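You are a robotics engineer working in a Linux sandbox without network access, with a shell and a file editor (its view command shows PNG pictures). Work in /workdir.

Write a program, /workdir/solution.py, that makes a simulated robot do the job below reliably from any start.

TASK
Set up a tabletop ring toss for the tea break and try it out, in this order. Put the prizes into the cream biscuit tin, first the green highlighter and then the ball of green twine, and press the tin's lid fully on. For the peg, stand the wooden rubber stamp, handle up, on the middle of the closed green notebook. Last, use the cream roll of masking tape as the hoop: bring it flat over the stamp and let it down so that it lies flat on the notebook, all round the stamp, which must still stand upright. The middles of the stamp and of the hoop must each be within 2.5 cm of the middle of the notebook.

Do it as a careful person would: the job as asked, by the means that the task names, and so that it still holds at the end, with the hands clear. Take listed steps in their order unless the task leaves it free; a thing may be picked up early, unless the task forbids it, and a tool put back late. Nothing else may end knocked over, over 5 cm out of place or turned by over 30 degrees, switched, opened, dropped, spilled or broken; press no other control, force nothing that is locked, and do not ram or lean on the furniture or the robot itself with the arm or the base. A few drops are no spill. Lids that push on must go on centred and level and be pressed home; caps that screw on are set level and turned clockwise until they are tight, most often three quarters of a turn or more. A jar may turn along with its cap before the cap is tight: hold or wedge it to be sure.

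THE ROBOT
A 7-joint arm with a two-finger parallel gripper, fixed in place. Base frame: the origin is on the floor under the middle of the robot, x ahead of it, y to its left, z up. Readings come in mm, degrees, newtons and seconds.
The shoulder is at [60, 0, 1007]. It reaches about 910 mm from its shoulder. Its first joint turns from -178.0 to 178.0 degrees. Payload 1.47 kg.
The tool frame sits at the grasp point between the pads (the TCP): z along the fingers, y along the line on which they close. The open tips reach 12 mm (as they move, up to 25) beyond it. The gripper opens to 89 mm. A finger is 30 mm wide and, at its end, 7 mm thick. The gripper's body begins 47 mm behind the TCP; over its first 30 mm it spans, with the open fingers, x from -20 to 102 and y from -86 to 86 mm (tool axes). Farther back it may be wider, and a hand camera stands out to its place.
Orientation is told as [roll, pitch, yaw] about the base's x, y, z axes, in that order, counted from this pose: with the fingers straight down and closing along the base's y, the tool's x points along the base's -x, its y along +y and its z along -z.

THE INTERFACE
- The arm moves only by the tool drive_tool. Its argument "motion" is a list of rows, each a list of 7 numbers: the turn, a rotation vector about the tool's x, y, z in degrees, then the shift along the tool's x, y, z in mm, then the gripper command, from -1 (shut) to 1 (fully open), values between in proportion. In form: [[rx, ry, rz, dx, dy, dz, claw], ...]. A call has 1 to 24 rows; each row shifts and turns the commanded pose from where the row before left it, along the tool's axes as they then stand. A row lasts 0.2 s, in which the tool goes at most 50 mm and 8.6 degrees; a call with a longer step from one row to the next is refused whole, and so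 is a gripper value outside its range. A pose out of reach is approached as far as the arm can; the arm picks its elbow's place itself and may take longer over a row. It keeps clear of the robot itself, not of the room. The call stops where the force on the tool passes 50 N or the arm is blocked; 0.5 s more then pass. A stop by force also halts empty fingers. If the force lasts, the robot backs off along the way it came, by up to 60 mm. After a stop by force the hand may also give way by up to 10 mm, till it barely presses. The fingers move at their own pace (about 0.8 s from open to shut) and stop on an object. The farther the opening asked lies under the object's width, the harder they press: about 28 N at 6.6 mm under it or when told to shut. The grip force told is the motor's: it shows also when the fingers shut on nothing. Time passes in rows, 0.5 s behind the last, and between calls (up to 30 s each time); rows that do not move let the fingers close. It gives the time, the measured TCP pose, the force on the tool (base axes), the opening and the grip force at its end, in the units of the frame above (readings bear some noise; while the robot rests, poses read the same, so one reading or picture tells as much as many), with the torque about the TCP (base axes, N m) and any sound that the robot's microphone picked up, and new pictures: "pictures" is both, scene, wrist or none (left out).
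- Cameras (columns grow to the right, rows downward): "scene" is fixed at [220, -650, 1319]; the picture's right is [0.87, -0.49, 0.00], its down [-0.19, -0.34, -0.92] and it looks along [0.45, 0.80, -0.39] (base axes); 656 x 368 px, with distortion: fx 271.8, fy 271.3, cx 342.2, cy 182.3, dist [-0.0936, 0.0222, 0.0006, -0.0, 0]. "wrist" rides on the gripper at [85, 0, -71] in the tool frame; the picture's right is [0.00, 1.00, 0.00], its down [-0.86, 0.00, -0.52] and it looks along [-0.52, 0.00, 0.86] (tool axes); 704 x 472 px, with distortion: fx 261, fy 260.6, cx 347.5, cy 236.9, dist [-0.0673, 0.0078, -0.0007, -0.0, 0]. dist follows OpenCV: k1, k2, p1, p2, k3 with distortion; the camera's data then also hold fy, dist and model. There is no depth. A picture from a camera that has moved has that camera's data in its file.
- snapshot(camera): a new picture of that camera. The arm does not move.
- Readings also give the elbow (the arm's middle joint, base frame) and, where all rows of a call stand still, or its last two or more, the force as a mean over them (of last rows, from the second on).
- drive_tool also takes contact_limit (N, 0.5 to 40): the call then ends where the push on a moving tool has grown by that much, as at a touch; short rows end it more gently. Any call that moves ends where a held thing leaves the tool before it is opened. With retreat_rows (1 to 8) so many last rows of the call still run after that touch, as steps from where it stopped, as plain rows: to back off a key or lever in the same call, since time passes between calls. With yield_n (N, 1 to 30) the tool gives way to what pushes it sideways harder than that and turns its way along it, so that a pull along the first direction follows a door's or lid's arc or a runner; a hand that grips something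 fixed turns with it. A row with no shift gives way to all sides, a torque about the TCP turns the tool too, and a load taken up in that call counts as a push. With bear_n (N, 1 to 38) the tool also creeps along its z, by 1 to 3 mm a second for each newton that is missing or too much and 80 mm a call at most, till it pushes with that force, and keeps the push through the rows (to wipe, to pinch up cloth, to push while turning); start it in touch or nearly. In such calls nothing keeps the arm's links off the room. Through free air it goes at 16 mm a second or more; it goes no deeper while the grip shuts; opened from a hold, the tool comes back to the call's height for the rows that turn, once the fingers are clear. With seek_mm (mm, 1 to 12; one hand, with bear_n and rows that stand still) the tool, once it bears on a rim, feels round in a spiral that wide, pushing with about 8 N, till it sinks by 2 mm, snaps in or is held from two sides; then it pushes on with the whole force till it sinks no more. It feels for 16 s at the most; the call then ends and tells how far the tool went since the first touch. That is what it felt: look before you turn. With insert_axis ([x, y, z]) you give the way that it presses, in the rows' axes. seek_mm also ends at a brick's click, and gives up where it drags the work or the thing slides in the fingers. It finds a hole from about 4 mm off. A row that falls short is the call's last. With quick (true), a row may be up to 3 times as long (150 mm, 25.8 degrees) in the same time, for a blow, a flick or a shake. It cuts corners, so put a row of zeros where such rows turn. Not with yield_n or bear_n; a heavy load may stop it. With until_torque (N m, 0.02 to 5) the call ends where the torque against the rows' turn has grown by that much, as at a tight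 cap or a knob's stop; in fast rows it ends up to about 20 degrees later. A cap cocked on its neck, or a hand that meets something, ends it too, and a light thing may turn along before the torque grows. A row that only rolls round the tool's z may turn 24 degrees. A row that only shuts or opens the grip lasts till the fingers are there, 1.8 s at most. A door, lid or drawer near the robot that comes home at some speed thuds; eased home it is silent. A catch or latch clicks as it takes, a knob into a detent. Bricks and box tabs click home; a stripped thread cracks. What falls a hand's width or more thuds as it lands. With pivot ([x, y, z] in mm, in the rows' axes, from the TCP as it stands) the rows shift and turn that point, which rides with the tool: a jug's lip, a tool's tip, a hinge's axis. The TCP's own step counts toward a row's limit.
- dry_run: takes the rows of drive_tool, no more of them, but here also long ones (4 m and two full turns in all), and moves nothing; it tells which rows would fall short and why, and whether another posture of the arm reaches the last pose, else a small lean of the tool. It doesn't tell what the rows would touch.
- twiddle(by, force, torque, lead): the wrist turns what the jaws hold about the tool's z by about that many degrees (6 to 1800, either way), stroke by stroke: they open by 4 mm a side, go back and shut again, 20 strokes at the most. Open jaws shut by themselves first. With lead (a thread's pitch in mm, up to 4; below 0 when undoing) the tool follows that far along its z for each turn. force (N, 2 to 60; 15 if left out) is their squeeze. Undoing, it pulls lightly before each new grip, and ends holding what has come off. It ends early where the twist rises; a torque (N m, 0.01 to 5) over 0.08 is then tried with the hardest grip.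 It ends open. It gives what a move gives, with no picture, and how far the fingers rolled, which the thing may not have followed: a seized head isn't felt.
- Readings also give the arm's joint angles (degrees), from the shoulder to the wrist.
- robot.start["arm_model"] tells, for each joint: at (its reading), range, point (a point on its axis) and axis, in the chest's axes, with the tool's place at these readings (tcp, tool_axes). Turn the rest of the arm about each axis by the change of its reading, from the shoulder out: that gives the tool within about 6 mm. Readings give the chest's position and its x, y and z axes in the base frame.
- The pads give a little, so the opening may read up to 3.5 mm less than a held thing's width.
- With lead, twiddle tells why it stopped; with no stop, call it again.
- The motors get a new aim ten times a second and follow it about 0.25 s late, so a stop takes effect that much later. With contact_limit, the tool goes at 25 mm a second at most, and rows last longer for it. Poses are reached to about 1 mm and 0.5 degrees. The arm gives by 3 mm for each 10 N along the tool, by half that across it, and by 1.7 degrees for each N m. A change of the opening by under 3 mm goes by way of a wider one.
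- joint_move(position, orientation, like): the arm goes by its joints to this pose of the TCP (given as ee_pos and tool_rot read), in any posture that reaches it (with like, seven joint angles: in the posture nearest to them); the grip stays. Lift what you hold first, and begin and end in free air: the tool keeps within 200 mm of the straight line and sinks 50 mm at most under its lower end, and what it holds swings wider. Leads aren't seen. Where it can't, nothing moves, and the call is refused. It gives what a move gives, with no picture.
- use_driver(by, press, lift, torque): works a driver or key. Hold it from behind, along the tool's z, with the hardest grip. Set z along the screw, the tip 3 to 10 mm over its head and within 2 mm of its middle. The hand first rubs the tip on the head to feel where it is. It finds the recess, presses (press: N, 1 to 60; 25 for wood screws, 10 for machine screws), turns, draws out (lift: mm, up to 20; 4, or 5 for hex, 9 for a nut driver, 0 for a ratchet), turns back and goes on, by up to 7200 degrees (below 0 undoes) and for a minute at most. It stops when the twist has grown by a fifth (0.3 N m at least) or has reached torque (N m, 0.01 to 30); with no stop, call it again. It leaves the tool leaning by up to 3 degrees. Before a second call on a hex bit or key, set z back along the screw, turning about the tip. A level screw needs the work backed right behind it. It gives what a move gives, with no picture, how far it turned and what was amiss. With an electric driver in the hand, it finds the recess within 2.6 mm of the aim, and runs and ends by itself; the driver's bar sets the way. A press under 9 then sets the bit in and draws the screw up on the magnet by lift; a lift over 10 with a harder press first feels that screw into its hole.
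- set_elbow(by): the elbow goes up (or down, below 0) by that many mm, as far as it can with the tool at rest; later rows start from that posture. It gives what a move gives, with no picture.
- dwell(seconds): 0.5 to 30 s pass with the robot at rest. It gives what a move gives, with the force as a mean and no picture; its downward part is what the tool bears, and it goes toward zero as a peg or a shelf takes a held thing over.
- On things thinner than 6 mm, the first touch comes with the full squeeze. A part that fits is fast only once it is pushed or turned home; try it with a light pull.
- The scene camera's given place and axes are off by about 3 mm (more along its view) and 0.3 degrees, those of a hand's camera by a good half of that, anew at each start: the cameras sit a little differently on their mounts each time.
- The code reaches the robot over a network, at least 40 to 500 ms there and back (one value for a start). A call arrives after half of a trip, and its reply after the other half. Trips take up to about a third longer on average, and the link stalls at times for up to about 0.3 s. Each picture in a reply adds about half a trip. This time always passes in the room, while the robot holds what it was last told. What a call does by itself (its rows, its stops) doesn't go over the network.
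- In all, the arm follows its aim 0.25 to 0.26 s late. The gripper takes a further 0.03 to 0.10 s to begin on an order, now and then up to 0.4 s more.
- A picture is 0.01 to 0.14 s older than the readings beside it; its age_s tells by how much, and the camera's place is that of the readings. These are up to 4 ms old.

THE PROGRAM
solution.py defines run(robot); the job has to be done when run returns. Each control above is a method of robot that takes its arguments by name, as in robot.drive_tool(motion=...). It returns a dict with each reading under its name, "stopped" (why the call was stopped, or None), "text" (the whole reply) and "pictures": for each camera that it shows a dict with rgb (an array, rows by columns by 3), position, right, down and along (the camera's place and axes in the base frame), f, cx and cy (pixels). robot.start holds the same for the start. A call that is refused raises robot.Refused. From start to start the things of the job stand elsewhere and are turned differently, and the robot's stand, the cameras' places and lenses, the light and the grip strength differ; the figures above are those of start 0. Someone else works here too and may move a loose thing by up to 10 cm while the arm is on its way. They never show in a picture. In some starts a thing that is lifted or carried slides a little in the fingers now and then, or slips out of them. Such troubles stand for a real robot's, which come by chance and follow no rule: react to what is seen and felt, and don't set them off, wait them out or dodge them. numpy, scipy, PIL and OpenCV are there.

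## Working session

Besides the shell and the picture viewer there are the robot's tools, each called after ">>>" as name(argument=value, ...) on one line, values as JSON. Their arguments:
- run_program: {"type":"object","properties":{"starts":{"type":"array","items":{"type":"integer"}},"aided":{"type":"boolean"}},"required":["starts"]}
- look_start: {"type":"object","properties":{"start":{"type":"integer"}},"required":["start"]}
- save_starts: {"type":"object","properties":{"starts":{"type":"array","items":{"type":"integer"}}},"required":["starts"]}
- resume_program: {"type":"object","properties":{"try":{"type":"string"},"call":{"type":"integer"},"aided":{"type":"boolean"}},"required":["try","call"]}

Start 0 reads:
time_s: 0.0
ee_pos: [390.9, 21.9, 1124.7]
tool_rot: [0.1, 0.0, -0.1]
wrist_force: [0.1, -1.0, -0.8]
ft_torque: [-0.03, 0.01, -0.01]
gripper_width: 88.8
finger_force: 0.0
joint angles: [85.6, -52.8, -44.3, 113.4, -35.4, 106.4, -136.2]
elbow: [79.4, -212.9, 1214.2]
chest position: [0.0, 0.1, 1007.2]
chest axes: [[1.0, 0.0, 0.0], [0.0, 1.0, 0.0], [0.0, 0.0, 1.0]]
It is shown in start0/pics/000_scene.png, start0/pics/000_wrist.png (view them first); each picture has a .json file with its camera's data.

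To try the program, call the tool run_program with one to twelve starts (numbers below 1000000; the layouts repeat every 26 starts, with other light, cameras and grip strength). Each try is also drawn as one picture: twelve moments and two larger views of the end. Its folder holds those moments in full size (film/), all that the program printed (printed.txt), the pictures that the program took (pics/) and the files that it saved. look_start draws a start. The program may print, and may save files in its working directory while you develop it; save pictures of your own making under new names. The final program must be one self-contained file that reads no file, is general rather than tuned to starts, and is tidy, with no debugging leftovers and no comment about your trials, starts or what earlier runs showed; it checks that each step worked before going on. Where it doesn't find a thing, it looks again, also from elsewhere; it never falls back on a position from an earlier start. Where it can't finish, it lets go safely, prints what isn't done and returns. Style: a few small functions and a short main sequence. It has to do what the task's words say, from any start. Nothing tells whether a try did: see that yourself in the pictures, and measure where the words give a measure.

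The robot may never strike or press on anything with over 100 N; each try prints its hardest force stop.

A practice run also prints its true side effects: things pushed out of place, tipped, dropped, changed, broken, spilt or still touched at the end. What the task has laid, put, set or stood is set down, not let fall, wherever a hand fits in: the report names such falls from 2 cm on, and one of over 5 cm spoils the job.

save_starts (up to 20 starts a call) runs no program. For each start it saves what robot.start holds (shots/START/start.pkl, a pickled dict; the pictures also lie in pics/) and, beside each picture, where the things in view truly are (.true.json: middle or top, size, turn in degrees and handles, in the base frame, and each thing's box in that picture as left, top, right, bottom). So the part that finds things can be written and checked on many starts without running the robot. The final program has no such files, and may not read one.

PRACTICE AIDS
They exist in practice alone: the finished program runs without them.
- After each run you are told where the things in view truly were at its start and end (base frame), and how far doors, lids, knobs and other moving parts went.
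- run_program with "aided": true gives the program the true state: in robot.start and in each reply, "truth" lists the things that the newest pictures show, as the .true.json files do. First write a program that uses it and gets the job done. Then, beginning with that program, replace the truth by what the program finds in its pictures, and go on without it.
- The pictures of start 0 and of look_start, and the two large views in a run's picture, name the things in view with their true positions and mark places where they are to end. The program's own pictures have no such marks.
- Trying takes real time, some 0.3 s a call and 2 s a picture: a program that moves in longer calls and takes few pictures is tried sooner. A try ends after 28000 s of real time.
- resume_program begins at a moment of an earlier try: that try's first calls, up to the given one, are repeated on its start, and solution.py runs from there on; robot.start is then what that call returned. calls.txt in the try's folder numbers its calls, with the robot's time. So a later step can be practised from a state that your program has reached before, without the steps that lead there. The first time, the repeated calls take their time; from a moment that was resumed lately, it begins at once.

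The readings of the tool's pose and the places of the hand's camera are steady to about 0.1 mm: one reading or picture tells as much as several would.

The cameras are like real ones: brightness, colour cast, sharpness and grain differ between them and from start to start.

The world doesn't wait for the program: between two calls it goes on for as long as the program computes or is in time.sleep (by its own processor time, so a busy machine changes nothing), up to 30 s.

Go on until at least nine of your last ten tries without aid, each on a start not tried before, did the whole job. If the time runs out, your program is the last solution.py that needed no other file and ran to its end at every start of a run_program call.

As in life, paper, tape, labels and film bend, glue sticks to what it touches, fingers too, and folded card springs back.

```bash
cd /workdir; ls -laR . | head -50; cat start0/pics/*.json; nproc; python3 -c "import cv2, scipy, numpy; print(cv2.__version__, scipy.__version__, numpy.__version__)"; pip list 2>/dev/null
```

```text
.:
total 16
drwxr-xr-x  4 agent agent 4096 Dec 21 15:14 .
drwxr-xr-x 22 root  root  4096 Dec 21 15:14 ..
drwxr-xr-x  2 agent agent 4096 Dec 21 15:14 pics
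drwxr-xr-x  3 agent agent 4096 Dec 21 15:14 start0

./pics:
total 8
drwxr-xr-x 2 agent agent 4096 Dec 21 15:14 .
drwxr-xr-x 4 agent agent 4096 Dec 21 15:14 ..

./start0:
total 12
drwxr-xr-x 3 agent agent 4096 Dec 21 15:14 .
drwxr-xr-x 4 agent agent 4096 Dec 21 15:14 ..
drwxr-xr-x 2 agent agent 4096 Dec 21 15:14 pics

./start0/pics:
total 736
drwxr-xr-x 2 agent agent   4096 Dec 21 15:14 .
drwxr-xr-x 3 agent agent   4096 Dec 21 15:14 ..
-rw-r--r-- 1 agent agent    273 Jan  1  1970 000_scene.json
-rw-r--r-- 1 agent agent 287429 Jan  1  1970 000_scene.png
-rw-r--r-- 1 agent agent    268 Jan  1  1970 000_wrist.json
-rw-r--r-- 1 agent agent 443847 Jan  1  1970 000_wrist.png
{"position": [220.0, -650.0, 1319.0], "right": [0.8725, -0.4886, 0.0], "down": [-0.1891, -0.3376, -0.9221], "along": [0.4505, 0.8045, -0.3869], "f": 271.8, "cx": 342.2, "cy": 182.3, "fy": 271.3, "dist": [-0.0936, 0.0222, 0.0006, -0.0, 0], "model": "radial", "age_s": 0.036}{"position": [305.2, 21.7, 1195.7], "right": [0.0018, 1.0, 0.0022], "down": [0.8561, -0.0027, 0.5168], "along": [0.5168, 0.001, -0.8561], "f": 261.0, "cx": 347.5, "cy": 236.9, "fy": 260.6, "dist": [-0.0673, 0.0078, -0.0007, -0.0, 0], "model": "radial", "age_s": 0.041}2
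4.12.0 1.16.1 2.3.5
```

View /workdir/start0/pics/000_scene.png

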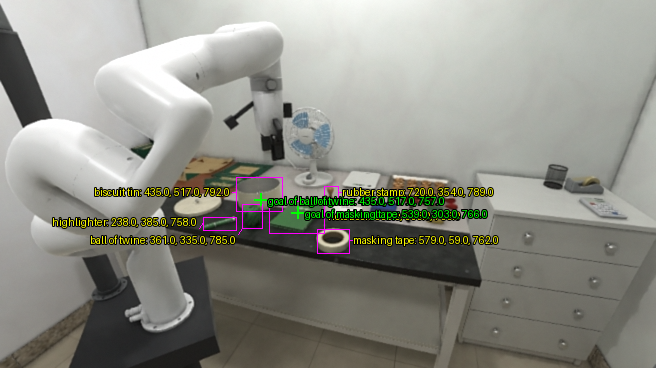

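View /workdir/start0/pics/000_wrist.png

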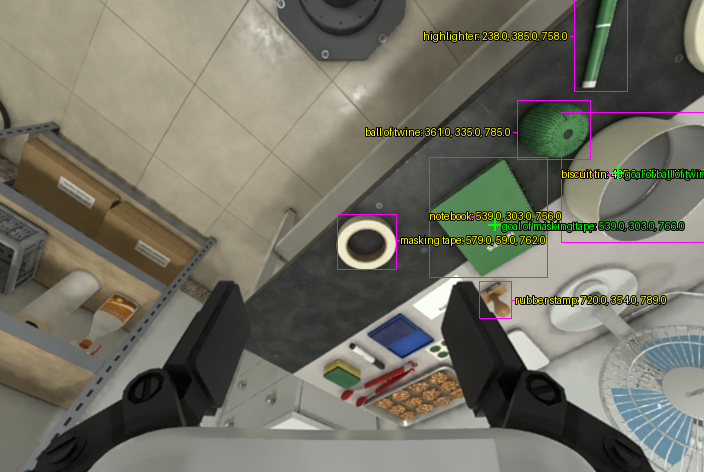

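>>> save_starts(starts=[0,1,2,3,4,5,6,7,8,9,10,11,12,13,14,15,16,17,18,19])

```text
shots/0: start.pkl, pics/000_scene.true.json, pics/000_wrist.true.json
shots/1: start.pkl, pics/000_scene.true.json, pics/000_wrist.true.json
shots/2: start.pkl, pics/000_scene.true.json, pics/000_wrist.true.json
shots/3: start.pkl, pics/000_scene.true.json, pics/000_wrist.true.json
shots/4: start.pkl, pics/000_scene.true.json, pics/000_wrist.true.json
shots/5: start.pkl, pics/000_scene.true.json, pics/000_wrist.true.json
shots/6: start.pkl, pics/000_scene.true.json, pics/000_wrist.true.json
shots/7: start.pkl, pics/000_scene.true.json, pics/000_wrist.true.json
shots/8: start.pkl, pics/000_scene.true.json, pics/000_wrist.true.json
shots/9: start.pkl, pics/000_scene.true.json, pics/000_wrist.true.json
shots/10: start.pkl, pics/000_scene.true.json, pics/000_wrist.true.json
shots/11: start.pkl, pics/000_scene.true.json, pics/000_wrist.true.json
shots/12: start.pkl, pics/000_scene.true.json, pics/000_wrist.true.json
shots/13: start.pkl, pics/000_scene.true.json, pics/000_wrist.true.json
shots/14: start.pkl, pics/000_scene.true.json, pics/000_wrist.true.json
shots/15: start.pkl, pics/000_scene.true.json, pics/000_wrist.true.json
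shots/16: start.pkl, pics/000_scene.true.json, pics/000_wrist.true.json
shots/17: start.pkl, pics/000_scene.true.json, pics/000_wrist.true.json
shots/18: start.pkl, pics/000_scene.true.json, pics/000_wrist.true.json
shots/19: start.pkl, pics/000_scene.true.json, pics/000_wrist.true.json
```

>>> save_starts(starts=[20,21,22,23,24,25,26,27,28,29,30,31,32,33,34,35,36,37,38,39])

```text
shots/20: start.pkl, pics/000_scene.true.json, pics/000_wrist.true.json
shots/21: start.pkl, pics/000_scene.true.json, pics/000_wrist.true.json
shots/22: start.pkl, pics/000_scene.true.json, pics/000_wrist.true.json
shots/23: start.pkl, pics/000_scene.true.json, pics/000_wrist.true.json
shots/24: start.pkl, pics/000_scene.true.json, pics/000_wrist.true.json
shots/25: start.pkl, pics/000_scene.true.json, pics/000_wrist.true.json
shots/26: start.pkl, pics/000_scene.true.json, pics/000_wrist.true.json
shots/27: start.pkl, pics/000_scene.true.json, pics/000_wrist.true.json
shots/28: start.pkl, pics/000_scene.true.json, pics/000_wrist.true.json
shots/29: start.pkl, pics/000_scene.true.json, pics/000_wrist.true.json
shots/30: start.pkl, pics/000_scene.true.json, pics/000_wrist.true.json
shots/31: start.pkl, pics/000_scene.true.json, pics/000_wrist.true.json
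shots/32: start.pkl, pics/000_scene.true.json, pics/000_wrist.true.json
shots/33: start.pkl, pics/000_scene.true.json, pics/000_wrist.true.json
shots/34: start.pkl, pics/000_scene.true.json, pics/000_wrist.true.json
shots/35: start.pkl, pics/000_scene.true.json, pics/000_wrist.true.json
shots/36: start.pkl, pics/000_scene.true.json, pics/000_wrist.true.json
shots/37: start.pkl, pics/000_scene.true.json, pics/000_wrist.true.json
shots/38: start.pkl, pics/000_scene.true.json, pics/000_wrist.true.json
shots/39: start.pkl, pics/000_scene.true.json, pics/000_wrist.true.json
```

```bash
cd /workdir; ls -la shots/0 shots/0/pics; cat shots/0/pics/*.true.json; python3 -c "
import pickle
s=pickle.load(open('shots/0/start.pkl','rb'))
for k,v in s.items():
    if k=='pictures':
        for c,p in v.items(): print(c,{a:(b if a!='rgb' else b.shape) for a,b in p.items()})
    else: print(k,repr(v))
"
```

```text
shots/0:
total 1696
drwxr-xr-x  3 agent agent    4096 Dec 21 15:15 .
drwxr-xr-x 42 agent agent    4096 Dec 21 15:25 ..
drwxr-xr-x  2 agent agent    4096 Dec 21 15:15 pics
-rw-r--r--  1 agent agent 1723998 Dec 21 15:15 start.pkl

shots/0/pics:
total 744
drwxr-xr-x 2 agent agent   4096 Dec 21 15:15 .
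drwxr-xr-x 3 agent agent   4096 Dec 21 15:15 ..
-rw-r--r-- 1 agent agent    273 Jan  1  1970 000_scene.json
-rw-r--r-- 1 agent agent 288852 Jan  1  1970 000_scene.png
-rw-r--r-- 1 agent agent   1092 Jan  1  1970 000_scene.true.json
-rw-r--r-- 1 agent agent    268 Jan  1  1970 000_wrist.json
-rw-r--r-- 1 agent agent 444405 Jan  1  1970 000_wrist.png
-rw-r--r-- 1 agent agent   1091 Jan  1  1970 000_wrist.true.json
{"time_s": 0.0, "things": [{"name": "highlighter", "centre": [238.0, 385.0, 758.0], "size": [122.0, 17.0, 17.0], "yaw": -172.0, "tilt": 0, "foot_top_z": [750.0, 767.0], "box": [203, 217, 236, 230]}, {"name": "biscuit tin", "centre": [435.0, 517.0, 792.0], "size": [196.0, 196.0, 85.0], "yaw": -123.0, "tilt": 0, "foot_top_z": [750.0, 835.0], "box": [236, 177, 282, 211]}, {"name": "ball of twine", "centre": [361.0, 335.0, 785.0], "size": [73.0, 73.0, 70.0], "yaw": -15.0, "tilt": 0, "foot_top_z": [750.0, 820.0], "box": [242, 204, 262, 228]}, {"name": "rubber stamp", "centre": [720.0, 354.0, 789.0], "size": [62.0, 32.0, 78.0], "yaw": -45.0, "tilt": 0, "foot_top_z": [750.0, 828.0], "handles": [[720.0, 354.0, 811.0]], "box": [324, 186, 338, 204]}, {"name": "notebook", "centre": [539.0, 303.0, 756.0], "size": [155.0, 210.0, 13.0], "yaw": -48.0, "tilt": 0, "foot_top_z": [750.0, 763.0], "box": [269, 201, 324, 233]}, {"name": "masking tape", "centre": [579.0, 59.0, 762.0], "size": [112.0, 112.0, 25.0], "yaw": 112.0, "tilt": 0, "foot_top_z": [750.0, 775.0], "box": [317, 229, 349, 253]}]}{"time_s": 0.0, "things": [{"name": "highlighter", "centre": [238.0, 385.0, 758.0], "size": [122.0, 17.0, 17.0], "yaw": -172.0, "tilt": 0, "foot_top_z": [750.0, 767.0], "box": [574, -14, 627, 91]}, {"name": "biscuit tin", "centre": [435.0, 517.0, 792.0], "size": [196.0, 196.0, 85.0], "yaw": -123.0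, "tilt": 0, "foot_top_z": [750.0, 835.0], "box": [561, 112, 714, 242]}, {"name": "ball of twine", "centre": [361.0, 335.0, 785.0], "size": [73.0, 73.0, 70.0], "yaw": -15.0, "tilt": 0, "foot_top_z": [750.0, 820.0], "box": [517, 100, 590, 159]}, {"name": "rubber stamp", "centre": [720.0, 354.0, 789.0], "size": [62.0, 32.0, 78.0], "yaw": -45.0, "tilt": 0, "foot_top_z": [750.0, 828.0], "handles": [[720.0, 354.0, 811.0]], "box": [479, 281, 511, 318]}, {"name": "notebook", "centre": [539.0, 303.0, 756.0], "size": [155.0, 210.0, 13.0], "yaw": -48.0, "tilt": 0, "foot_top_z": [750.0, 763.0], "box": [429, 157, 547, 277]}, {"name": "masking tape", "centre": [579.0, 59.0, 762.0], "size": [112.0, 112.0, 25.0], "yaw": 112.0, "tilt": 0, "foot_top_z": [750.0, 775.0], "box": [337, 214, 396, 269]}]}stopped None
text 'time_s: 0.0\nee_pos: [390.9, 21.9, 1124.7]\ntool_rot: [0.1, 0.0, -0.1]\nwrist_force: [0.1, -1.0, -0.8]\nft_torque: [-0.03, 0.01, -0.01]\ngripper_width: 88.8\nfinger_force: 0.0\njoint angles: [85.6, -52.8, -44.3, 113.4, -35.4, 106.4, -136.2]\nelbow: [79.4, -212.9, 1214.2]\nchest position: [0.0, 0.1, 1007.2]\nchest axes: [[1.0, 0.0, 0.0], [0.0, 1.0, 0.0], [0.0, 0.0, 1.0]]'
time_s 0.0
ee_pos [390.9, 21.9, 1124.7]
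tool_rot [0.1, 0.0, -0.1]
wrist_force [0.1, -1.0, -0.8]
ft_torque [-0.03, 0.01, -0.01]
gripper_width 88.8
finger_force 0.0
joint angles [85.6, -52.8, -44.3, 113.4, -35.4, 106.4, -136.2]
elbow [79.4, -212.9, 1214.2]
chest position [0.0, 0.1, 1007.2]
chest axes [[1.0, 0.0, 0.0], [0.0, 1.0, 0.0], [0.0, 0.0, 1.0]]
scene {'position': array([ 220., -650., 1319.]), 'right': array([ 0.8725, -0.4886,  0.    ]), 'down': array([-0.1891, -0.3376, -0.9221]), 'along': array([ 0.4505,  0.8045, -0.3869]), 'f': 271.8, 'cx': 342.2, 'cy': 182.3, 'fy': 271.3, 'dist': array([-0.0936,  0.0222,  0.0006, -0.    ,  0.    ]), 'model': 'radial', 'age_s': 0.036, 'rgb': (368, 656, 3)}
wrist {'position': array([ 305.2,   21.7, 1195.7]), 'right': array([0.0018, 1.    , 0.0022]), 'down': array([ 0.8561, -0.0027,  0.5168]), 'along': array([ 0.5168,  0.001 , -0.8561]), 'f': 261.0, 'cx': 347.5, 'cy': 236.9, 'fy': 260.6, 'dist': array([-0.0673,  0.0078, -0.0007, -0.    ,  0.    ]), 'model': 'radial', 'age_s': 0.041, 'rgb': (472, 704, 3)}
arm_model {'at': [85.58, -52.82, -44.25, 113.44, -35.39, 106.37, -136.21], 'range': [[-175.0, 175.0], [-116.0, 118.0], [-175.0, 175.0], [-3.0, 181.0], [-175.0, 175.0], [-95.0, 178.0], [-175.0, 175.0]], 'point': [[60.0, 0.0, 0.0], [60.0, 0.0, 0.0], [42.0, -232.8, 177.1], [80.3, -212.9, 207.0], [335.9, -30.8, 364.6], [335.9, -30.8, 364.6], [390.9, 21.8, 267.7]], 'axis': [[0.0, 0.0, 1.0], [-0.997, 0.077, 0.0], [-0.0614, -0.7944, 0.6043], [-0.6816, 0.4756, 0.556], [0.6934, 0.6626, 0.2832], [-0.691, 0.7228, 0.0007], [0.0005, 0.0015, -1.0]], 'slides': [False, False, False, False, False, False, False], 'tcp': [390.9, 22.0, 117.9], 'tool_axes': [[-1.0, 0.0015, -0.0005], [0.0015, 1.0, 0.0015], [0.0005, 0.0015, -1.0]]}
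```

```bash
cd /workdir; cat > tools.py <<'E'
import pickle, json, numpy as np, cv2
def load(i):
    s=pickle.load(open(f'/workdir/shots/{i}/start.pkl','rb'))
    T={}
    for c in ('scene','wrist'):
        for t in json.load(open(f'/workdir/shots/{i}/pics/000_{c}.true.json'))['things']:
            T.setdefault(t['name'],dict(t)); T[t['name']]['box_'+c]=t['box']
    return s,T
E
python3 -c "
from tools import *
for i in range(40):
    s,T=load(i)
    p=s['pictures']
    print(i,s['ee_pos'],s['tool_rot'],s['chest position'],'scene',p['scene']['position'],p['scene']['along'],p['scene']['f'],p['scene']['rgb'].shape,'wrist',p['wrist']['f'],p['wrist']['rgb'].shape, (p['wrist']['position']-s['ee_pos']).round(1))
    for n,t in T.items(): print('     ',n,t['centre'],t['size'],t['yaw'],t['tilt'],t['foot_top_z'],'S' if 'box_scene' in t else '', 'W' if 'box_wrist' in t else '')
"
```

```text
0 [390.9, 21.9, 1124.7] [0.1, 0.0, -0.1] [0.0, 0.1, 1007.2] scene [ 220. -650. 1319.] [ 0.4505  0.8045 -0.3869] 271.8 (368, 656, 3) wrist 261.0 (472, 704, 3) [-85.7  -0.2  71. ]
      highlighter [238.0, 385.0, 758.0] [122.0, 17.0, 17.0] -172.0 0 [750.0, 767.0] S W
      biscuit tin [435.0, 517.0, 792.0] [196.0, 196.0, 85.0] -123.0 0 [750.0, 835.0] S W
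      ball of twine [361.0, 335.0, 785.0] [73.0, 73.0, 70.0] -15.0 0 [750.0, 820.0] S W
      rubber stamp [720.0, 354.0, 789.0] [62.0, 32.0, 78.0] -45.0 0 [750.0, 828.0] S W
      notebook [539.0, 303.0, 756.0] [155.0, 210.0, 13.0] -48.0 0 [750.0, 763.0] S W
      masking tape [579.0, 59.0, 762.0] [112.0, 112.0, 25.0] 112.0 0 [750.0, 775.0] S WTraceback (most recent call last):
  File "<string>", line 4, in <module>
    s,T=load(i)
        ~~~~^^^
  File "/workdir/tools.py", line 7, in load
    T.setdefault(t['name'],dict(t)); T[t['name']]['box_'+c]=t['box']
                                                            ~^^^^^^^
KeyError: 'box'
```

```bash
cd /workdir; sed -i "s/=t\['box'\]/=t.get('box')/" tools.py
python3 -c "
from tools import *
for i in range(40):
    s,T=load(i)
    p=s['pictures']
    print(i,s['ee_pos'],s['tool_rot'],s['chest position'],'scene',p['scene']['position'],p['scene']['along'],p['scene']['f'],p['scene']['rgb'].shape,'wrist',p['wrist']['f'],p['wrist']['rgb'].shape, (p['wrist']['position']-s['ee_pos']).round(1))
    for n,t in T.items(): print('     ',n[:9],[int(x) for x in t['centre']],[int(x) for x in t['size']],t['yaw'],t['tilt'] or '','S' if t.get('box_scene') else '', 'W' if t.get('box_wrist') else '')
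"
```

```text
0 [390.9, 21.9, 1124.7] [0.1, 0.0, -0.1] [0.0, 0.1, 1007.2] scene [ 220. -650. 1319.] [ 0.4505  0.8045 -0.3869] 271.8 (368, 656, 3) wrist 261.0 (472, 704, 3) [-85.7  -0.2  71. ]
      highlight [238, 385, 758] [122, 17, 17] -172.0  S W
      biscuit t [435, 517, 792] [196, 196, 85] -123.0  S W
      ball of t [361, 335, 785] [73, 73, 70] -15.0  S W
      rubber st [720, 354, 789] [62, 32, 78] -45.0  S W
      notebook [539, 303, 756] [155, 210, 13] -48.0  S W
      masking t [579, 59, 762] [112, 112, 25] 112.0  S W
1 [52.4, 439.9, 1079.0] [0.0, 0.0, 0.0] [0.1, 0.1, 1007.3] scene [ 220. -650. 1319.] [ 0.4044  0.7563 -0.5142] 273.5 (368, 656, 3) wrist 261.0 (472, 704, 3) [-85.7  -0.4  71. ]
      highlight [198, 430, 758] [122, 17, 17] -134.0  S W
      biscuit t [464, 544, 792] [196, 196, 85] -131.0  S W
      ball of t [293, 309, 785] [73, 73, 70] 154.0  S W
      rubber st [624, 449, 789] [62, 32, 78] -45.0  S W
      notebook [477, 214, 756] [155, 210, 13] -77.0  S W
      masking t [730, 31, 762] [112, 112, 25] 1.0  S 
      lid [169, 608, 767] [202, 202, 34] -45.0  S W
2 [377.8, 70.8, 1149.6] [0.0, 0.0, 0.1] [-0.2, -0.0, 1007.1] scene [ 220.  500. 1479.] [ 0.3808 -0.2774 -0.8821] 262.7 (368, 656, 3) wrist 261.0 (472, 704, 3) [-85.5  -0.9  70.9]
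      highlight [187, 380, 758] [122, 17, 17] 37.0  S W
      biscuit t [422, 476, 792] [196, 196, 85] -38.0  S W
      ball of t [273, 366, 785] [73, 73, 70] 45.0  S W
      rubber st [543, 361, 789] [62, 32, 78] -45.0  S W
      notebook [463, 189, 756] [155, 210, 13] -138.0  S W
      masking t [668, -99, 762] [112, 112, 25] -179.0  S W
3 [389.9, -38.9, 1049.6] [0.0, 0.0, 0.0] [-0.1, -0.0, 1006.9] scene [  50. -650. 1319.] [ 0.0299  0.8426 -0.5377] 292.3 (368, 656, 3) wrist 261.0 (472, 704, 3) [-85.7  -0.5  70.8]
      highlight [240, 354, 758] [122, 17, 17] 45.0  S W
      biscuit t [420, 465, 792] [196, 196, 85] -133.0  S W
      ball of t [332, 271, 785] [73, 73, 70] -41.0  S W
      rubber st [810, 273, 789] [62, 32, 78] -45.0  S 
      notebook [472, 214, 756] [155, 210, 13] -47.0  S W
      masking t [642, -12, 762] [112, 112, 25] -155.0  S W
4 [348.1, 119.0, 1156.0] [0.0, 0.0, 0.0] [-0.1, 0.0, 1007.0] scene [ 220.  500. 1479.] [ 0.6082 -0.2113 -0.7652] 315.3 (368, 656, 3) wrist 261.0 (472, 704, 3) [-85.7   0.   70.8]
      highlight [410, 355, 758] [122, 17, 17] 28.0  S W
      biscuit t [600, 290, 792] [196, 196, 85] -90.0  S W
      ball of t [342, 229, 785] [73, 73, 70] 85.0  S W
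      rubber st [750, -127, 789] [62, 32, 78] -90.0  S W
      notebook [457, 21, 756] [155, 210, 13] 13.0  S W
      masking t [382, -298, 762] [112, 112, 25] 159.0  S W
5 [462.5, 265.2, 1110.3] [0.0, 0.0, 0.0] [-0.1, 0.0, 1007.0] scene [  50. -650. 1319.] [ 0.4508  0.7479 -0.4873] 316.3 (368, 656, 3) wrist 261.0 (472, 704, 3) [-84.5   0.5  70.9]
      highlight [272, 402, 758] [122, 17, 17] 26.0  S W
      biscuit t [431, 559, 792] [196, 196, 85] -45.0  S W
      ball of t [411, 356, 785] [73, 73, 70] -50.0  S W
      rubber st [612, 358, 789] [62, 32, 78] -45.0  S W
      notebook [600, 182, 756] [155, 210, 13] 36.0  S W
      masking t [740, 2, 762] [112, 112, 25] 66.0  S WTraceback (most recent call last):
  File "<string>", line 7, in <module>
    for n,t in T.items(): print('     ',n[:9],[int(x) for x in t['centre']],[int(x) for x in t['size']],t['yaw'],t['tilt'] or '','S' if t.get('box_scene') else '', 'W' if t.get('box_wrist') else '')
                                                                                             ~^^^^^^^^
KeyError: 'size'
```

```bash
cd /workdir; cat shots/6/pics/*true.json; echo; cat shots/1/pics/000_wrist.true.json; echo
python3 -c "
from tools import *
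for i in range(40):
    s,T=load(i)
    p=s['pictures']
    print(i,s['ee_pos'],s['tool_rot'],'scene',p['scene']['position'],p['scene']['f'],p['wrist']['f'])
    print('     ',' | '.join(f\"{n[:6]} {[int(x) for x in t.get('centre',t.get('top',[]))]} {t.get('yaw')} {'S' if t.get('box_scene') else ''}{'W' if t.get('box_wrist') else ''}\" for n,t in T.items()))
print({(n,tuple(t.get('size',[])),tuple(t.get('foot_top_z',[]))) for i in range(40) for n,t in load(i)[1].items()})
"
```

```text
{"time_s": 0.0, "things": [{"name": "highlighter", "centre": [347.0, 289.0, 758.0], "size": [122.0, 17.0, 17.0], "yaw": -117.0, "tilt": 0, "foot_top_z": [750.0, 767.0], "box": [308, 204, 326, 254]}, {"name": "biscuit tin", "centre": [425.0, 507.0, 792.0], "size": [196.0, 196.0, 85.0], "yaw": -25.0, "tilt": 0, "foot_top_z": [750.0, 835.0], "box": [249, 272, 360, 387]}, {"name": "ball of twine", "centre": [280.0, 365.0, 785.0], "size": [73.0, 73.0, 70.0], "yaw": -112.0, "tilt": 0, "foot_top_z": [750.0, 820.0], "box": [338, 224, 374, 264]}, {"name": "rubber stamp", "centre": [735.0, 282.0, 789.0], "size": [62.0, 32.0, 78.0], "yaw": -45.0, "tilt": 0, "foot_top_z": [750.0, 828.0], "handles": [[735.0, 282.0, 811.0]], "box": [128, 254, 163, 283]}, {"name": "notebook", "centre": [503.0, 132.0, 756.0], "size": [155.0, 210.0, 13.0], "yaw": 46.0, "tilt": 0, "foot_top_z": [750.0, 763.0], "box": [190, 156, 291, 234]}, {"name": "masking tape", "centre": [684.0, 15.0, 762.0], "size": [112.0, 112.0, 25.0], "yaw": 173.0, "tilt": 0, "foot_top_z": [750.0, 775.0], "box": [144, 152, 190, 192]}, {"name": "lid", "centre": [134.0, 573.0, 767.0], "size": [202.0, 202.0, 34.0], "yaw": -45.0, "tilt": 0, "foot_top_z": [750.0, 784.0], "handles": [[134.0, 573.0, 779.0]], "box": [405, 270, 507, 374]}]}{"time_s": 0.0, "things":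 [{"name": "highlighter", "centre": [347.0, 289.0, 758.0], "size": [122.0, 17.0, 17.0], "yaw": -117.0, "tilt": 0, "foot_top_z": [750.0, 767.0], "box": [260, 184, 327, 219]}, {"name": "biscuit tin", "centre": [425.0, 507.0, 792.0], "size": [196.0, 196.0, 85.0], "yaw": -25.0, "tilt": 0, "foot_top_z": [750.0, 835.0], "box": [359, 190, 476, 304]}, {"name": "ball of twine", "centre": [280.0, 365.0, 785.0], "size": [73.0, 73.0, 70.0], "yaw": -112.0, "tilt": 0, "foot_top_z": [750.0, 820.0], "box": [309, 143, 358, 197]}, {"name": "rubber stamp", "centre": [735.0, 282.0, 789.0], "size": [62.0, 32.0, 78.0], "yaw": -45.0, "tilt": 0, "foot_top_z": [750.0, 828.0], "handles": [[735.0, 282.0, 811.0]], "box": [295, 330, 320, 365]}, {"name": "notebook", "centre": [503.0, 132.0, 756.0], "size": [155.0, 210.0, 13.0], "yaw": 46.0, "tilt": 0, "foot_top_z": [750.0, 763.0], "box": [176, 216, 287, 303]}, {"name": "masking tape", "centre": [684.0, 15.0, 762.0], "size": [112.0, 112.0, 25.0], "yaw": 173.0, "tilt": 0, "foot_top_z": [750.0, 775.0], "box": [175, 307, 210, 342]}, {"name": "lid", "centre": [134.0, 573.0, 767.0], "size": [202.0, 202.0, 34.0], "yaw": -45.0, "tilt": 0, "foot_top_z": [750.0, 784.0], "handles": [[134.0, 573.0, 779.0]], "box": [405, -24, 555, 141]}]}
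{"time_s": 0.0, "things": [{"name": "highlighter", "centre": [198.0, 430.0, 758.0], "size": [122.0, 17.0, 17.0], "yaw": -134.0, "tilt": 0, "foot_top_z": [750.0, 767.0], "box": [312, 209, 369, 258]}, {"name": "biscuit tin", "centre": [464.0, 544.0, 792.0], "size": [196.0, 196.0, 85.0], "yaw": -131.0, "tilt": 0, "foot_top_z": [750.0, 835.0], "box": [349, 301, 447, 390]}, {"name": "ball of twine", "centre": [293.0, 309.0, 785.0], "size": [73.0, 73.0, 70.0], "yaw": 154.0, "tilt": 0, "foot_top_z": [750.0, 820.0], "box": [253, 261, 299, 312]}, {"name": "rubber stamp", "centre": [624.0, 449.0, 789.0], "size": [62.0, 32.0, 78.0], "yaw": -45.0, "tilt": 0, "foot_top_z": [750.0, 828.0], "handles": [[624.0, 449.0, 811.0]], "box": [338, 367, 357, 401]}, {"name": "notebook", "centre": [477.0, 214.0, 756.0], "size": [155.0, 210.0, 13.0], "yaw": -77.0, "tilt": 0, "foot_top_z": [750.0, 763.0], "box": [200, 299, 295, 368]}, {"name": "masking tape", "centre": [730.0, 31.0, 762.0], "size": [112.0, 112.0, 25.0], "yaw": 1.0, "tilt": 0, "foot_top_z": [750.0, 775.0]}, {"name": "lid", "centre": [169.0, 608.0, 767.0], "size": [202.0, 202.0, 34.0], "yaw": -45.0, "tilt": 0, "foot_top_z": [750.0, 784.0], "handles": [[169.0, 608.0, 779.0]], "box": [387, 159, 508, 269]}]}
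0 [390.9, 21.9, 1124.7] [0.1, 0.0, -0.1] scene [ 220. -650. 1319.] 271.8 261.0
      highli [238, 385, 758] -172.0 SW | biscui [435, 517, 792] -123.0 SW | ball o [361, 335, 785] -15.0 SW | rubber [720, 354, 789] -45.0 SW | notebo [539, 303, 756] -48.0 SW | maskin [579, 59, 762] 112.0 SW
1 [52.4, 439.9, 1079.0] [0.0, 0.0, 0.0] scene [ 220. -650. 1319.] 273.5 261.0
      highli [198, 430, 758] -134.0 SW | biscui [464, 544, 792] -131.0 SW | ball o [293, 309, 785] 154.0 SW | rubber [624, 449, 789] -45.0 SW | notebo [477, 214, 756] -77.0 SW | maskin [730, 31, 762] 1.0 S | lid [169, 608, 767] -45.0 SW
2 [377.8, 70.8, 1149.6] [0.0, 0.0, 0.1] scene [ 220.  500. 1479.] 262.7 261.0
      highli [187, 380, 758] 37.0 SW | biscui [422, 476, 792] -38.0 SW | ball o [273, 366, 785] 45.0 SW | rubber [543, 361, 789] -45.0 SW | notebo [463, 189, 756] -138.0 SW | maskin [668, -99, 762] -179.0 SW
3 [389.9, -38.9, 1049.6] [0.0, 0.0, 0.0] scene [  50. -650. 1319.] 292.3 261.0
      highli [240, 354, 758] 45.0 SW | biscui [420, 465, 792] -133.0 SW | ball o [332, 271, 785] -41.0 SW | rubber [810, 273, 789] -45.0 S | notebo [472, 214, 756] -47.0 SW | maskin [642, -12, 762] -155.0 SW
4 [348.1, 119.0, 1156.0] [0.0, 0.0, 0.0] scene [ 220.  500. 1479.] 315.3 261.0
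      highli [410, 355, 758] 28.0 SW | biscui [600, 290, 792] -90.0 SW | ball o [342, 229, 785] 85.0 SW | rubber [750, -127, 789] -90.0 SW | notebo [457, 21, 756] 13.0 SW | maskin [382, -298, 762] 159.0 SW
5 [462.5, 265.2, 1110.3] [0.0, 0.0, 0.0] scene [  50. -650. 1319.] 316.3 261.0
      highli [272, 402, 758] 26.0 SW | biscui [431, 559, 792] -45.0 SW | ball o [411, 356, 785] -50.0 SW | rubber [612, 358, 789] -45.0 SW | notebo [600, 182, 756] 36.0 SW | maskin [740, 2, 762] 66.0 SW | desk f [730, 604, 1015] None SW
6 [245.6, 387.8, 1120.4] [0.0, 0.0, 0.0] scene [ 400.  650. 1479.] 345.5 261.0
      highli [347, 289, 758] -117.0 SW | biscui [425, 507, 792] -25.0 SW | ball o [280, 365, 785] -112.0 SW | rubber [735, 282, 789] -45.0 SW | notebo [503, 132, 756] 46.0 SW | maskin [684, 15, 762] 173.0 SW | lid [134, 573, 767] -45.0 SW
7 [413.5, 245.3, 1059.3] [0.0, 0.0, 0.0] scene [ 400.  500. 1479.] 294.7 261.0
      highli [235, 392, 758] 34.0 SW | biscui [428, 463, 792] -38.0 SW | ball o [314, 289, 785] -159.0 SW | rubber [594, 519, 789] -45.0 SW | notebo [491, 200, 756] 118.0 SW | maskin [741, -92, 762] -44.0 SW | desk f [730, 533, 1015] None SW
8 [384.4, 370.9, 1055.1] [0.0, 0.0, 0.0] scene [  50.  500. 1319.] 305.6 261.0
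      highli [194, 322, 758] 139.0 SW | biscui [396, 523, 792] -45.0 SW | ball o [301, 367, 785] 42.0 SW | rubber [641, 395, 789] -45.0 SW | notebo [441, 262, 756] -38.0 SW | maskin [658, -50, 762] 139.0 SW | desk f [695, 568, 1015] None S | desk f [675, 548, 797] None SW | lid [134, 573, 767] -45.0 SW
9 [472.1, 249.5, 1126.0] [0.0, 0.0, 0.0] scene [  50.  650. 1479.] 261.4 261.0
      highli [190, 506, 758] 42.0 S | biscui [418, 580, 792] -54.0 SW | ball o [259, 342, 785] -118.0 SW | rubber [664, 431, 789] -45.0 SW | notebo [452, 283, 756] -45.0 SW | maskin [738, 63, 762] -21.0 SW | order  [707, 283, 750] -43.0 SW
10 [391.6, -18.1, 1062.6] [0.0, 0.0, 0.0] scene [  50.  500. 1479.] 262.2 261.0
      highli [254, 247, 758] 151.0 SW | biscui [415, 499, 792] 60.0 SW | ball o [185, 374, 785] 128.0 SW | rubber [611, 404, 789] -45.0 SW | notebo [466, 197, 756] -29.0 SW | maskin [763, -93, 762] -84.0 SW
11 [361.1, 151.3, 1108.1] [0.0, 0.0, 0.0] scene [  50. -650. 1319.] 333.8 261.0
      highli [472, 34, 758] -93.0 SW | biscui [726, 59, 792] -163.0 SW | ball o [532, 151, 785] 176.0 SW | rubber [879, -79, 789] -90.0 SW | notebo [571, -238, 756] 13.0 SW | maskin [496, -543, 762] 31.0 SW | lid [600, 310, 767] -90.0 SW
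12 [366.2, 138.2, 1070.0] [0.0, 0.0, 0.0] scene [  50.  650. 1319.] 300.5 261.0
      highli [260, 359, 758] -148.0 SW | biscui [457, 489, 792] -50.0 SW | ball o [344, 315, 785] -94.0 SW | rubber [747, 291, 789] -45.0 SW | notebo [477, 198, 756] -32.0 SW | maskin [685, -104, 762] 23.0 SW
13 [87.8, 504.4, 1061.5] [0.0, 0.0, 0.0] scene [ 220.  650. 1319.] 348.9 261.0
      highli [210, 448, 758] -130.0 SW | biscui [457, 523, 792] 129.0 SW | ball o [269, 270, 785] 51.0 SW | rubber [604, 285, 789] -45.0 SW | notebo [428, 163, 756] 47.0 SW | maskin [708, 12, 762] 155.0 S | lid [134, 573, 767] -45.0 SW | top gr [237, 750, 758] None W | green  [237, 750, 757] None W
14 [218.6, 315.5, 1066.8] [0.0, 0.0, 0.0] scene [ 400.  650. 1479.] 321.7 261.0
      highli [278, 356, 758] 35.0 SW | biscui [466, 523, 792] -45.0 SW | ball o [332, 296, 785] -34.0 SW | rubber [694, 162, 789] -45.0 SW | notebo [541, 257, 756] -62.0 SW | maskin [764, -113, 762] 18.0 SW | lid [205, 573, 767] -45.0 SW
15 [41.2, 401.9, 1072.2] [0.0, 0.0, 0.0] scene [ 400.  500. 1479.] 285.8 261.0
      highli [196, 431, 758] -116.0 SW | biscui [431, 559, 792] -45.0 SW | ball o [324, 342, 785] -153.0 SW | rubber [610, 509, 789] -45.0 SW | notebo [444, 211, 756] -42.0 SW | maskin [621, 331, 762] -68.0 SW | lid [169, 608, 767] -45.0 SW
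16 [477.7, -176.2, 1152.4] [0.0, 0.0, 0.0] scene [  50. -650. 1479.] 279.7 261.0
      highli [467, 122, 758] 31.0 SW | biscui [678, 78, 792] -4.0 SW | ball o [513, -8, 785] 17.0 SW | rubber [830, -304, 789] -90.0 SW | notebo [559, -295, 756] 11.0 SW | maskin [511, -506, 762] -83.0 SW
17 [402.6, -41.9, 1071.2] [0.0, 0.0, 0.1] scene [  50.  500. 1479.] 230.3 261.0
      highli [312, 417, 758] -166.0 SW | biscui [466, 523, 792] -45.0 SW | ball o [360, 332, 785] -45.0 SW | rubber [564, 361, 789] -45.0 SW | notebo [504, 190, 756] -177.0 SW | maskin [723, -74, 762] 55.0 SW
18 [391.7, -9.0, 1067.9] [0.0, 0.0, 0.0] scene [ 220.  500. 1319.] 261.5 261.0
      highli [410, 439, 758] -4.0 SW | biscui [619, 362, 792] 24.0 SW | ball o [354, 355, 785] 110.0 SW | rubber [738, -16, 789] -90.0 SW | notebo [388, 155, 756] 4.0 SW | maskin [429, -209, 762] 147.0 SW | order  [600, -50, 750] -88.0 SW | ink pa [599, -205, 757] -90.0 SW
19 [183.8, 384.3, 1051.0] [0.0, 0.0, 0.0] scene [ 400. -650. 1319.] 260.8 261.0
      highli [228, 378, 758] -145.0 SW | biscui [464, 514, 792] -130.0 SW | ball o [358, 342, 785] 110.0 SW | rubber [607, 422, 789] -45.0 SW | notebo [472, 212, 756] -49.0 SW | maskin [730, -17, 762] 168.0 S | lid [169, 608, 767] -45.0 SW
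20 [479.4, -105.0, 1095.9] [0.0, 0.0, 0.0] scene [ 220.  500. 1479.] 351.0 261.0
      highli [339, 374, 758] 177.0 SW | biscui [580, 246, 792] -4.0 SW | ball o [383, 270, 785] 109.0 SW | rubber [751, -85, 789] -90.0 SW | notebo [420, 30, 756] -90.0 SW | maskin [402, -143, 762] -132.0 SW | order  [600, -150, 750] -88.0 SW | ink pa [599, -305, 757] -90.0 SW | desk f [843, 110, 1015] None SW | ink pa [671, -305, 752] None SW | round  [746, -197, 751] -90.0 SW
21 [49.3, 481.1, 1149.0] [0.0, 0.0, 0.1] scene [ 220.  650. 1479.] 269.4 261.0
      highli [167, 408, 758] -31.0 SW | biscui [402, 528, 792] 133.0 SW | ball o [273, 332, 785] -32.0 SW | rubber [611, 496, 789] -45.0 SW | notebo [491, 299, 756] 114.0 SW | maskin [771, 11, 762] -156.0 S | lid [169, 608, 767] -45.0 SW
22 [469.1, -125.9, 1063.8] [0.0, 0.0, 0.0] scene [  50.  500. 1479.] 285.3 261.0
      highli [350, 418, 758] 175.0 SW | biscui [565, 316, 792] -95.0 SW | ball o [389, 267, 785] -164.0 SW | rubber [729, -79, 789] -90.0 SW | notebo [434, 57, 756] 96.0 SW | maskin [342, -158, 762] -22.0 SW | order  [550, -100, 750] -88.0 SW | ink pa [549, -255, 757] -90.0 SW | ink pa [621, -255, 752] None SW | round  [696, -147, 751] -90.0 SW | backin [715, -185, 750] -90.0 SW | marker [580, -370, 759] -2.0 SW
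23 [432.8, -10.3, 1109.9] [0.0, 0.0, 0.0] scene [ 400.  500. 1479.] 259.5 261.0
      highli [170, 366, 758] -126.0 S | biscui [419, 489, 792] -150.0 SW | ball o [261, 338, 785] -41.0 SW | rubber [762, 275, 789] -45.0 SW | notebo [503, 250, 756] 140.0 SW | maskin [661, -81, 762] -165.0 SW
24 [389.8, 35.7, 1060.3] [0.0, 0.0, 0.0] scene [ 400.  500. 1479.] 281.8 261.0
      highli [242, 402, 758] 49.0 SW | biscui [437, 503, 792] -44.0 SW | ball o [303, 294, 785] -155.0 SW | rubber [619, 415, 789] -45.0 SW | notebo [486, 227, 756] 112.0 SW | maskin [637, 65, 762] 91.0 SW
25 [445.0, 100.9, 1135.0] [0.0, -0.1, 0.0] scene [  50.  650. 1319.] 230.3 261.0
      highli [251, 451, 758] -11.0 SW | biscui [396, 523, 792] -45.0 SW | ball o [339, 350, 785] -2.0 SW | rubber [599, 497, 789] -45.0 SW | notebo [456, 189, 756] -45.0 SW | maskin [676, 75, 762] 134.0 SW
26 [59.4, 372.0, 1084.9] [0.0, 0.0, 0.1] scene [ 220.  650. 1479.] 287.6 261.0
      highli [238, 385, 758] -172.0 SW | biscui [435, 517, 792] -123.0 SW | ball o [360, 335, 785] -15.0 SW | rubber [720, 354, 789] -45.0 SW | notebo [539, 303, 756] -48.0 SW | maskin [579, 59, 762] 112.0 SW | lid [169, 608, 767] -45.0 SW
27 [23.6, 430.5, 1080.0] [0.0, 0.0, 0.0] scene [ 400. -500. 1319.] 278.8 261.0
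      highli [198, 430, 758] -134.0 SW | biscui [465, 544, 792] -131.0 SW | ball o [293, 309, 785] 154.0 SW | rubber [624, 449, 789] -45.0 SW | notebo [477, 214, 756] -77.0 SW | maskin [730, 30, 762] 0.0 SW | lid [170, 608, 767] -45.0 SW
28 [367.3, 343.1, 1150.2] [0.0, 0.0, 0.0] scene [ 400.  650. 1479.] 300.0 261.0
      highli [187, 380, 758] 37.0 SW | biscui [422, 476, 792] -38.0 SW | ball o [273, 366, 785] 45.0 SW | rubber [543, 361, 789] -45.0 SW | notebo [463, 189, 756] -138.0 SW | maskin [668, -99, 762] -179.0 SW | desk f [695, 568, 1015] None W
29 [65.6, 458.2, 1131.6] [0.0, 0.0, 0.0] scene [ 400.  650. 1479.] 230.3 261.0
      highli [240, 354, 758] 45.0 SW | biscui [420, 465, 792] -133.0 SW | ball o [332, 271, 785] -41.0 SW | rubber [810, 272, 789] -45.0 W | notebo [472, 214, 756] -47.0 SW | maskin [642, -13, 762] -155.0 SW | lid [170, 537, 767] -45.0 SW
30 [225.6, 435.0, 1082.1] [0.0, 0.0, 0.0] scene [ 400. -650. 1319.] 259.9 261.0
      highli [410, 355, 758] 28.0 SW | biscui [600, 290, 792] -90.0 SW | ball o [342, 229, 785] 85.0 SW | rubber [750, -127, 789] -90.0 SW | notebo [457, 21, 756] 13.0 SW | maskin [382, -298, 762] 159.0 SW | lid [450, 510, 767] -90.0 SW
31 [229.8, 386.8, 1050.8] [0.0, 0.0, 0.0] scene [ 400. -650. 1319.] 282.5 261.0
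      highli [272, 402, 758] 26.0 SW | biscui [431, 559, 792] -45.0 SW | ball o [411, 356, 785] -50.0 SW | rubber [612, 358, 789] -45.0 SW | notebo [600, 182, 756] 36.0 SW | maskin [740, 2, 762] 66.0 SW | lid [169, 608, 767] -45.0 SW
32 [141.1, 345.0, 1132.8] [0.0, 0.0, 0.1] scene [ 400.  650. 1479.] 267.4 261.0
      highli [347, 289, 758] -117.0 SW | biscui [425, 507, 792] -25.0 SW | ball o [280, 365, 785] -112.0 SW | rubber [735, 282, 789] -45.0 SW | notebo [503, 132, 756] 46.0 SW | maskin [684, 15, 762] 173.0 SW | lid [134, 573, 767] -45.0 SW
33 [397.7, 219.5, 1071.1] [0.0, 0.0, 0.0] scene [  50.  650. 1319.] 283.2 261.0
      highli [235, 392, 758] 34.0 SW | biscui [428, 463, 792] -38.0 SW | ball o [314, 289, 785] -159.0 SW | rubber [594, 519, 789] -45.0 SW | notebo [491, 200, 756] 118.0 SW | maskin [741, -92, 762] -44.0 SW
34 [462.3, -23.6, 1140.7] [0.0, 0.0, -0.1] scene [  50.  650. 1479.] 247.2 261.0
      highli [194, 322, 758] 139.0 S | biscui [396, 523, 792] -45.0 SW | ball o [301, 367, 785] 42.0 SW | rubber [641, 395, 789] -45.0 SW | notebo [441, 262, 756] -38.0 SW | maskin [658, -50, 762] 139.0 SW
35 [135.3, 346.9, 1144.3] [0.0, 0.0, 0.1] scene [ 220.  500. 1479.] 241.4 261.0
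      highli [190, 506, 758] 42.0 SW | biscui [418, 580, 792] -54.0 SW | ball o [259, 342, 785] -118.0 SW | rubber [664, 431, 789] -45.0 SW | notebo [452, 283, 756] -45.0 SW | maskin [738, 63, 762] -21.0 SW
36 [325.4, 329.2, 1143.1] [0.0, 0.0, 0.0] scene [ 400. -650. 1319.] 269.5 261.0
      highli [254, 247, 758] 151.0 SW | biscui [415, 499, 792] 60.0 SW | ball o [184, 374, 785] 128.0 SW | rubber [611, 405, 789] -45.0 SW | notebo [466, 197, 756] -29.0 SW | maskin [763, -92, 762] -84.0 SW
37 [405.0, 347.8, 1055.4] [0.0, 0.0, 0.0] scene [ 220. -650. 1479.] 302.7 261.0
      highli [472, 34, 758] -93.0 SW | biscui [726, 59, 792] -163.0 SW | ball o [532, 151, 785] 176.0 SW | rubber [879, -79, 789] -90.0 S | notebo [571, -238, 756] 13.0 SW | maskin [496, -543, 762] 31.0 S | lid [600, 310, 767] -90.0 SW
38 [417.7, 151.2, 1049.5] [0.0, 0.0, 0.0] scene [ 400.  650. 1479.] 270.8 261.0
      highli [260, 359, 758] -148.0 SW | biscui [457, 489, 792] -50.0 SW | ball o [344, 315, 785] -94.0 SW | rubber [747, 291, 789] -45.0 SW | notebo [477, 198, 756] -32.0 SW | maskin [685, -104, 762] 23.0 SW | order  [707, 212, 750] -43.0 SW
39 [148.2, 363.1, 1046.7] [0.0, 0.0, 0.0] scene [  50.  650. 1319.] 271.9 261.0
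      highli [210, 448, 758] -130.0 SW | biscui [457, 523, 792] 129.0 SW | ball o [269, 270, 785] 51.0 SW | rubber [604, 285, 789] -45.0 SW | notebo [428, 163, 756] 47.0 SW | maskin [708, 12, 762] 155.0 SW | lid [134, 573, 767] -45.0 SW
{('desk fan speed dial', (), ()), ('ink pad', (110.0, 72.0, 14.0), (750.0, 764.0)), ('notebook', (155.0, 210.0, 13.0), (750.0, 763.0)), ('marker pen', (135.0, 20.0, 18.0), (750.0, 768.0)), ('ball of twine', (73.0, 73.0, 70.0), (750.0, 820.0)), ('desk fan vanes', (), ()), ('lid', (202.0, 202.0, 34.0), (750.0, 784.0)), ('rubber stamp', (62.0, 32.0, 78.0), (750.0, 828.0)), ('highlighter', (122.0, 17.0, 17.0), (750.0, 767.0)), ('masking tape', (112.0, 112.0, 25.0), (750.0, 775.0)), ('green box blank tuck flap', (), ()), ('top green box blank tuck flap', (), ()), ('round sticker', (32.0, 30.0, 1.0), (751.0, 751.0)), ('backing card of the stickers', (120.0, 80.0, 1.0), (750.0, 751.0)), ('order card', (127.0, 76.0, 1.0), (750.0, 751.0)), ('biscuit tin', (196.0, 196.0, 85.0), (750.0, 835.0)), ('ink pad lid', (), ())}
```

```bash
cd /workdir; mkdir -p v; cat > mont.py <<'E'
import sys, cv2, numpy as np
def montage(files, out, cols=2, scale=1.0, labels=None):
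    ims=[cv2.imread(f) if isinstance(f,str) else f for f in files]
    ims=[cv2.resize(i,None,fx=scale,fy=scale,interpolation=cv2.INTER_AREA if scale<1 else cv2.INTER_CUBIC) for i in ims]
    h=max(i.shape[0] for i in ims); w=max(i.shape[1] for i in ims)
    rows=(len(ims)+cols-1)//cols
    M=np.zeros((rows*h,cols*w,3),np.uint8)
    for k,i in enumerate(ims):
        if labels: cv2.putText(i,str(labels[k]),(4,16),0,0.55,(0,255,255),2)
        M[k//cols*h:k//cols*h+i.shape[0],k%cols*w:k%cols*w+i.shape[1]]=i
    cv2.imwrite(out,M)
if __name__=='__main__':
    montage(sys.argv[4:],sys.argv[1],int(sys.argv[2]),float(sys.argv[3]),[f.split('/')[-1][:12] for f in sys.argv[4:]])
E
python3 -c "
from mont import *
ids=[6,8,11,13,20,30]
montage([f'shots/{i}/pics/000_wrist.png' for i in ids],'v/a.png',2,1,ids)
ids=[2,6,11,13,20,22]
montage([f'shots/{i}/pics/000_scene.png' for i in ids],'v/b.png',2,1,ids)
"
```

```text
(no output)
```

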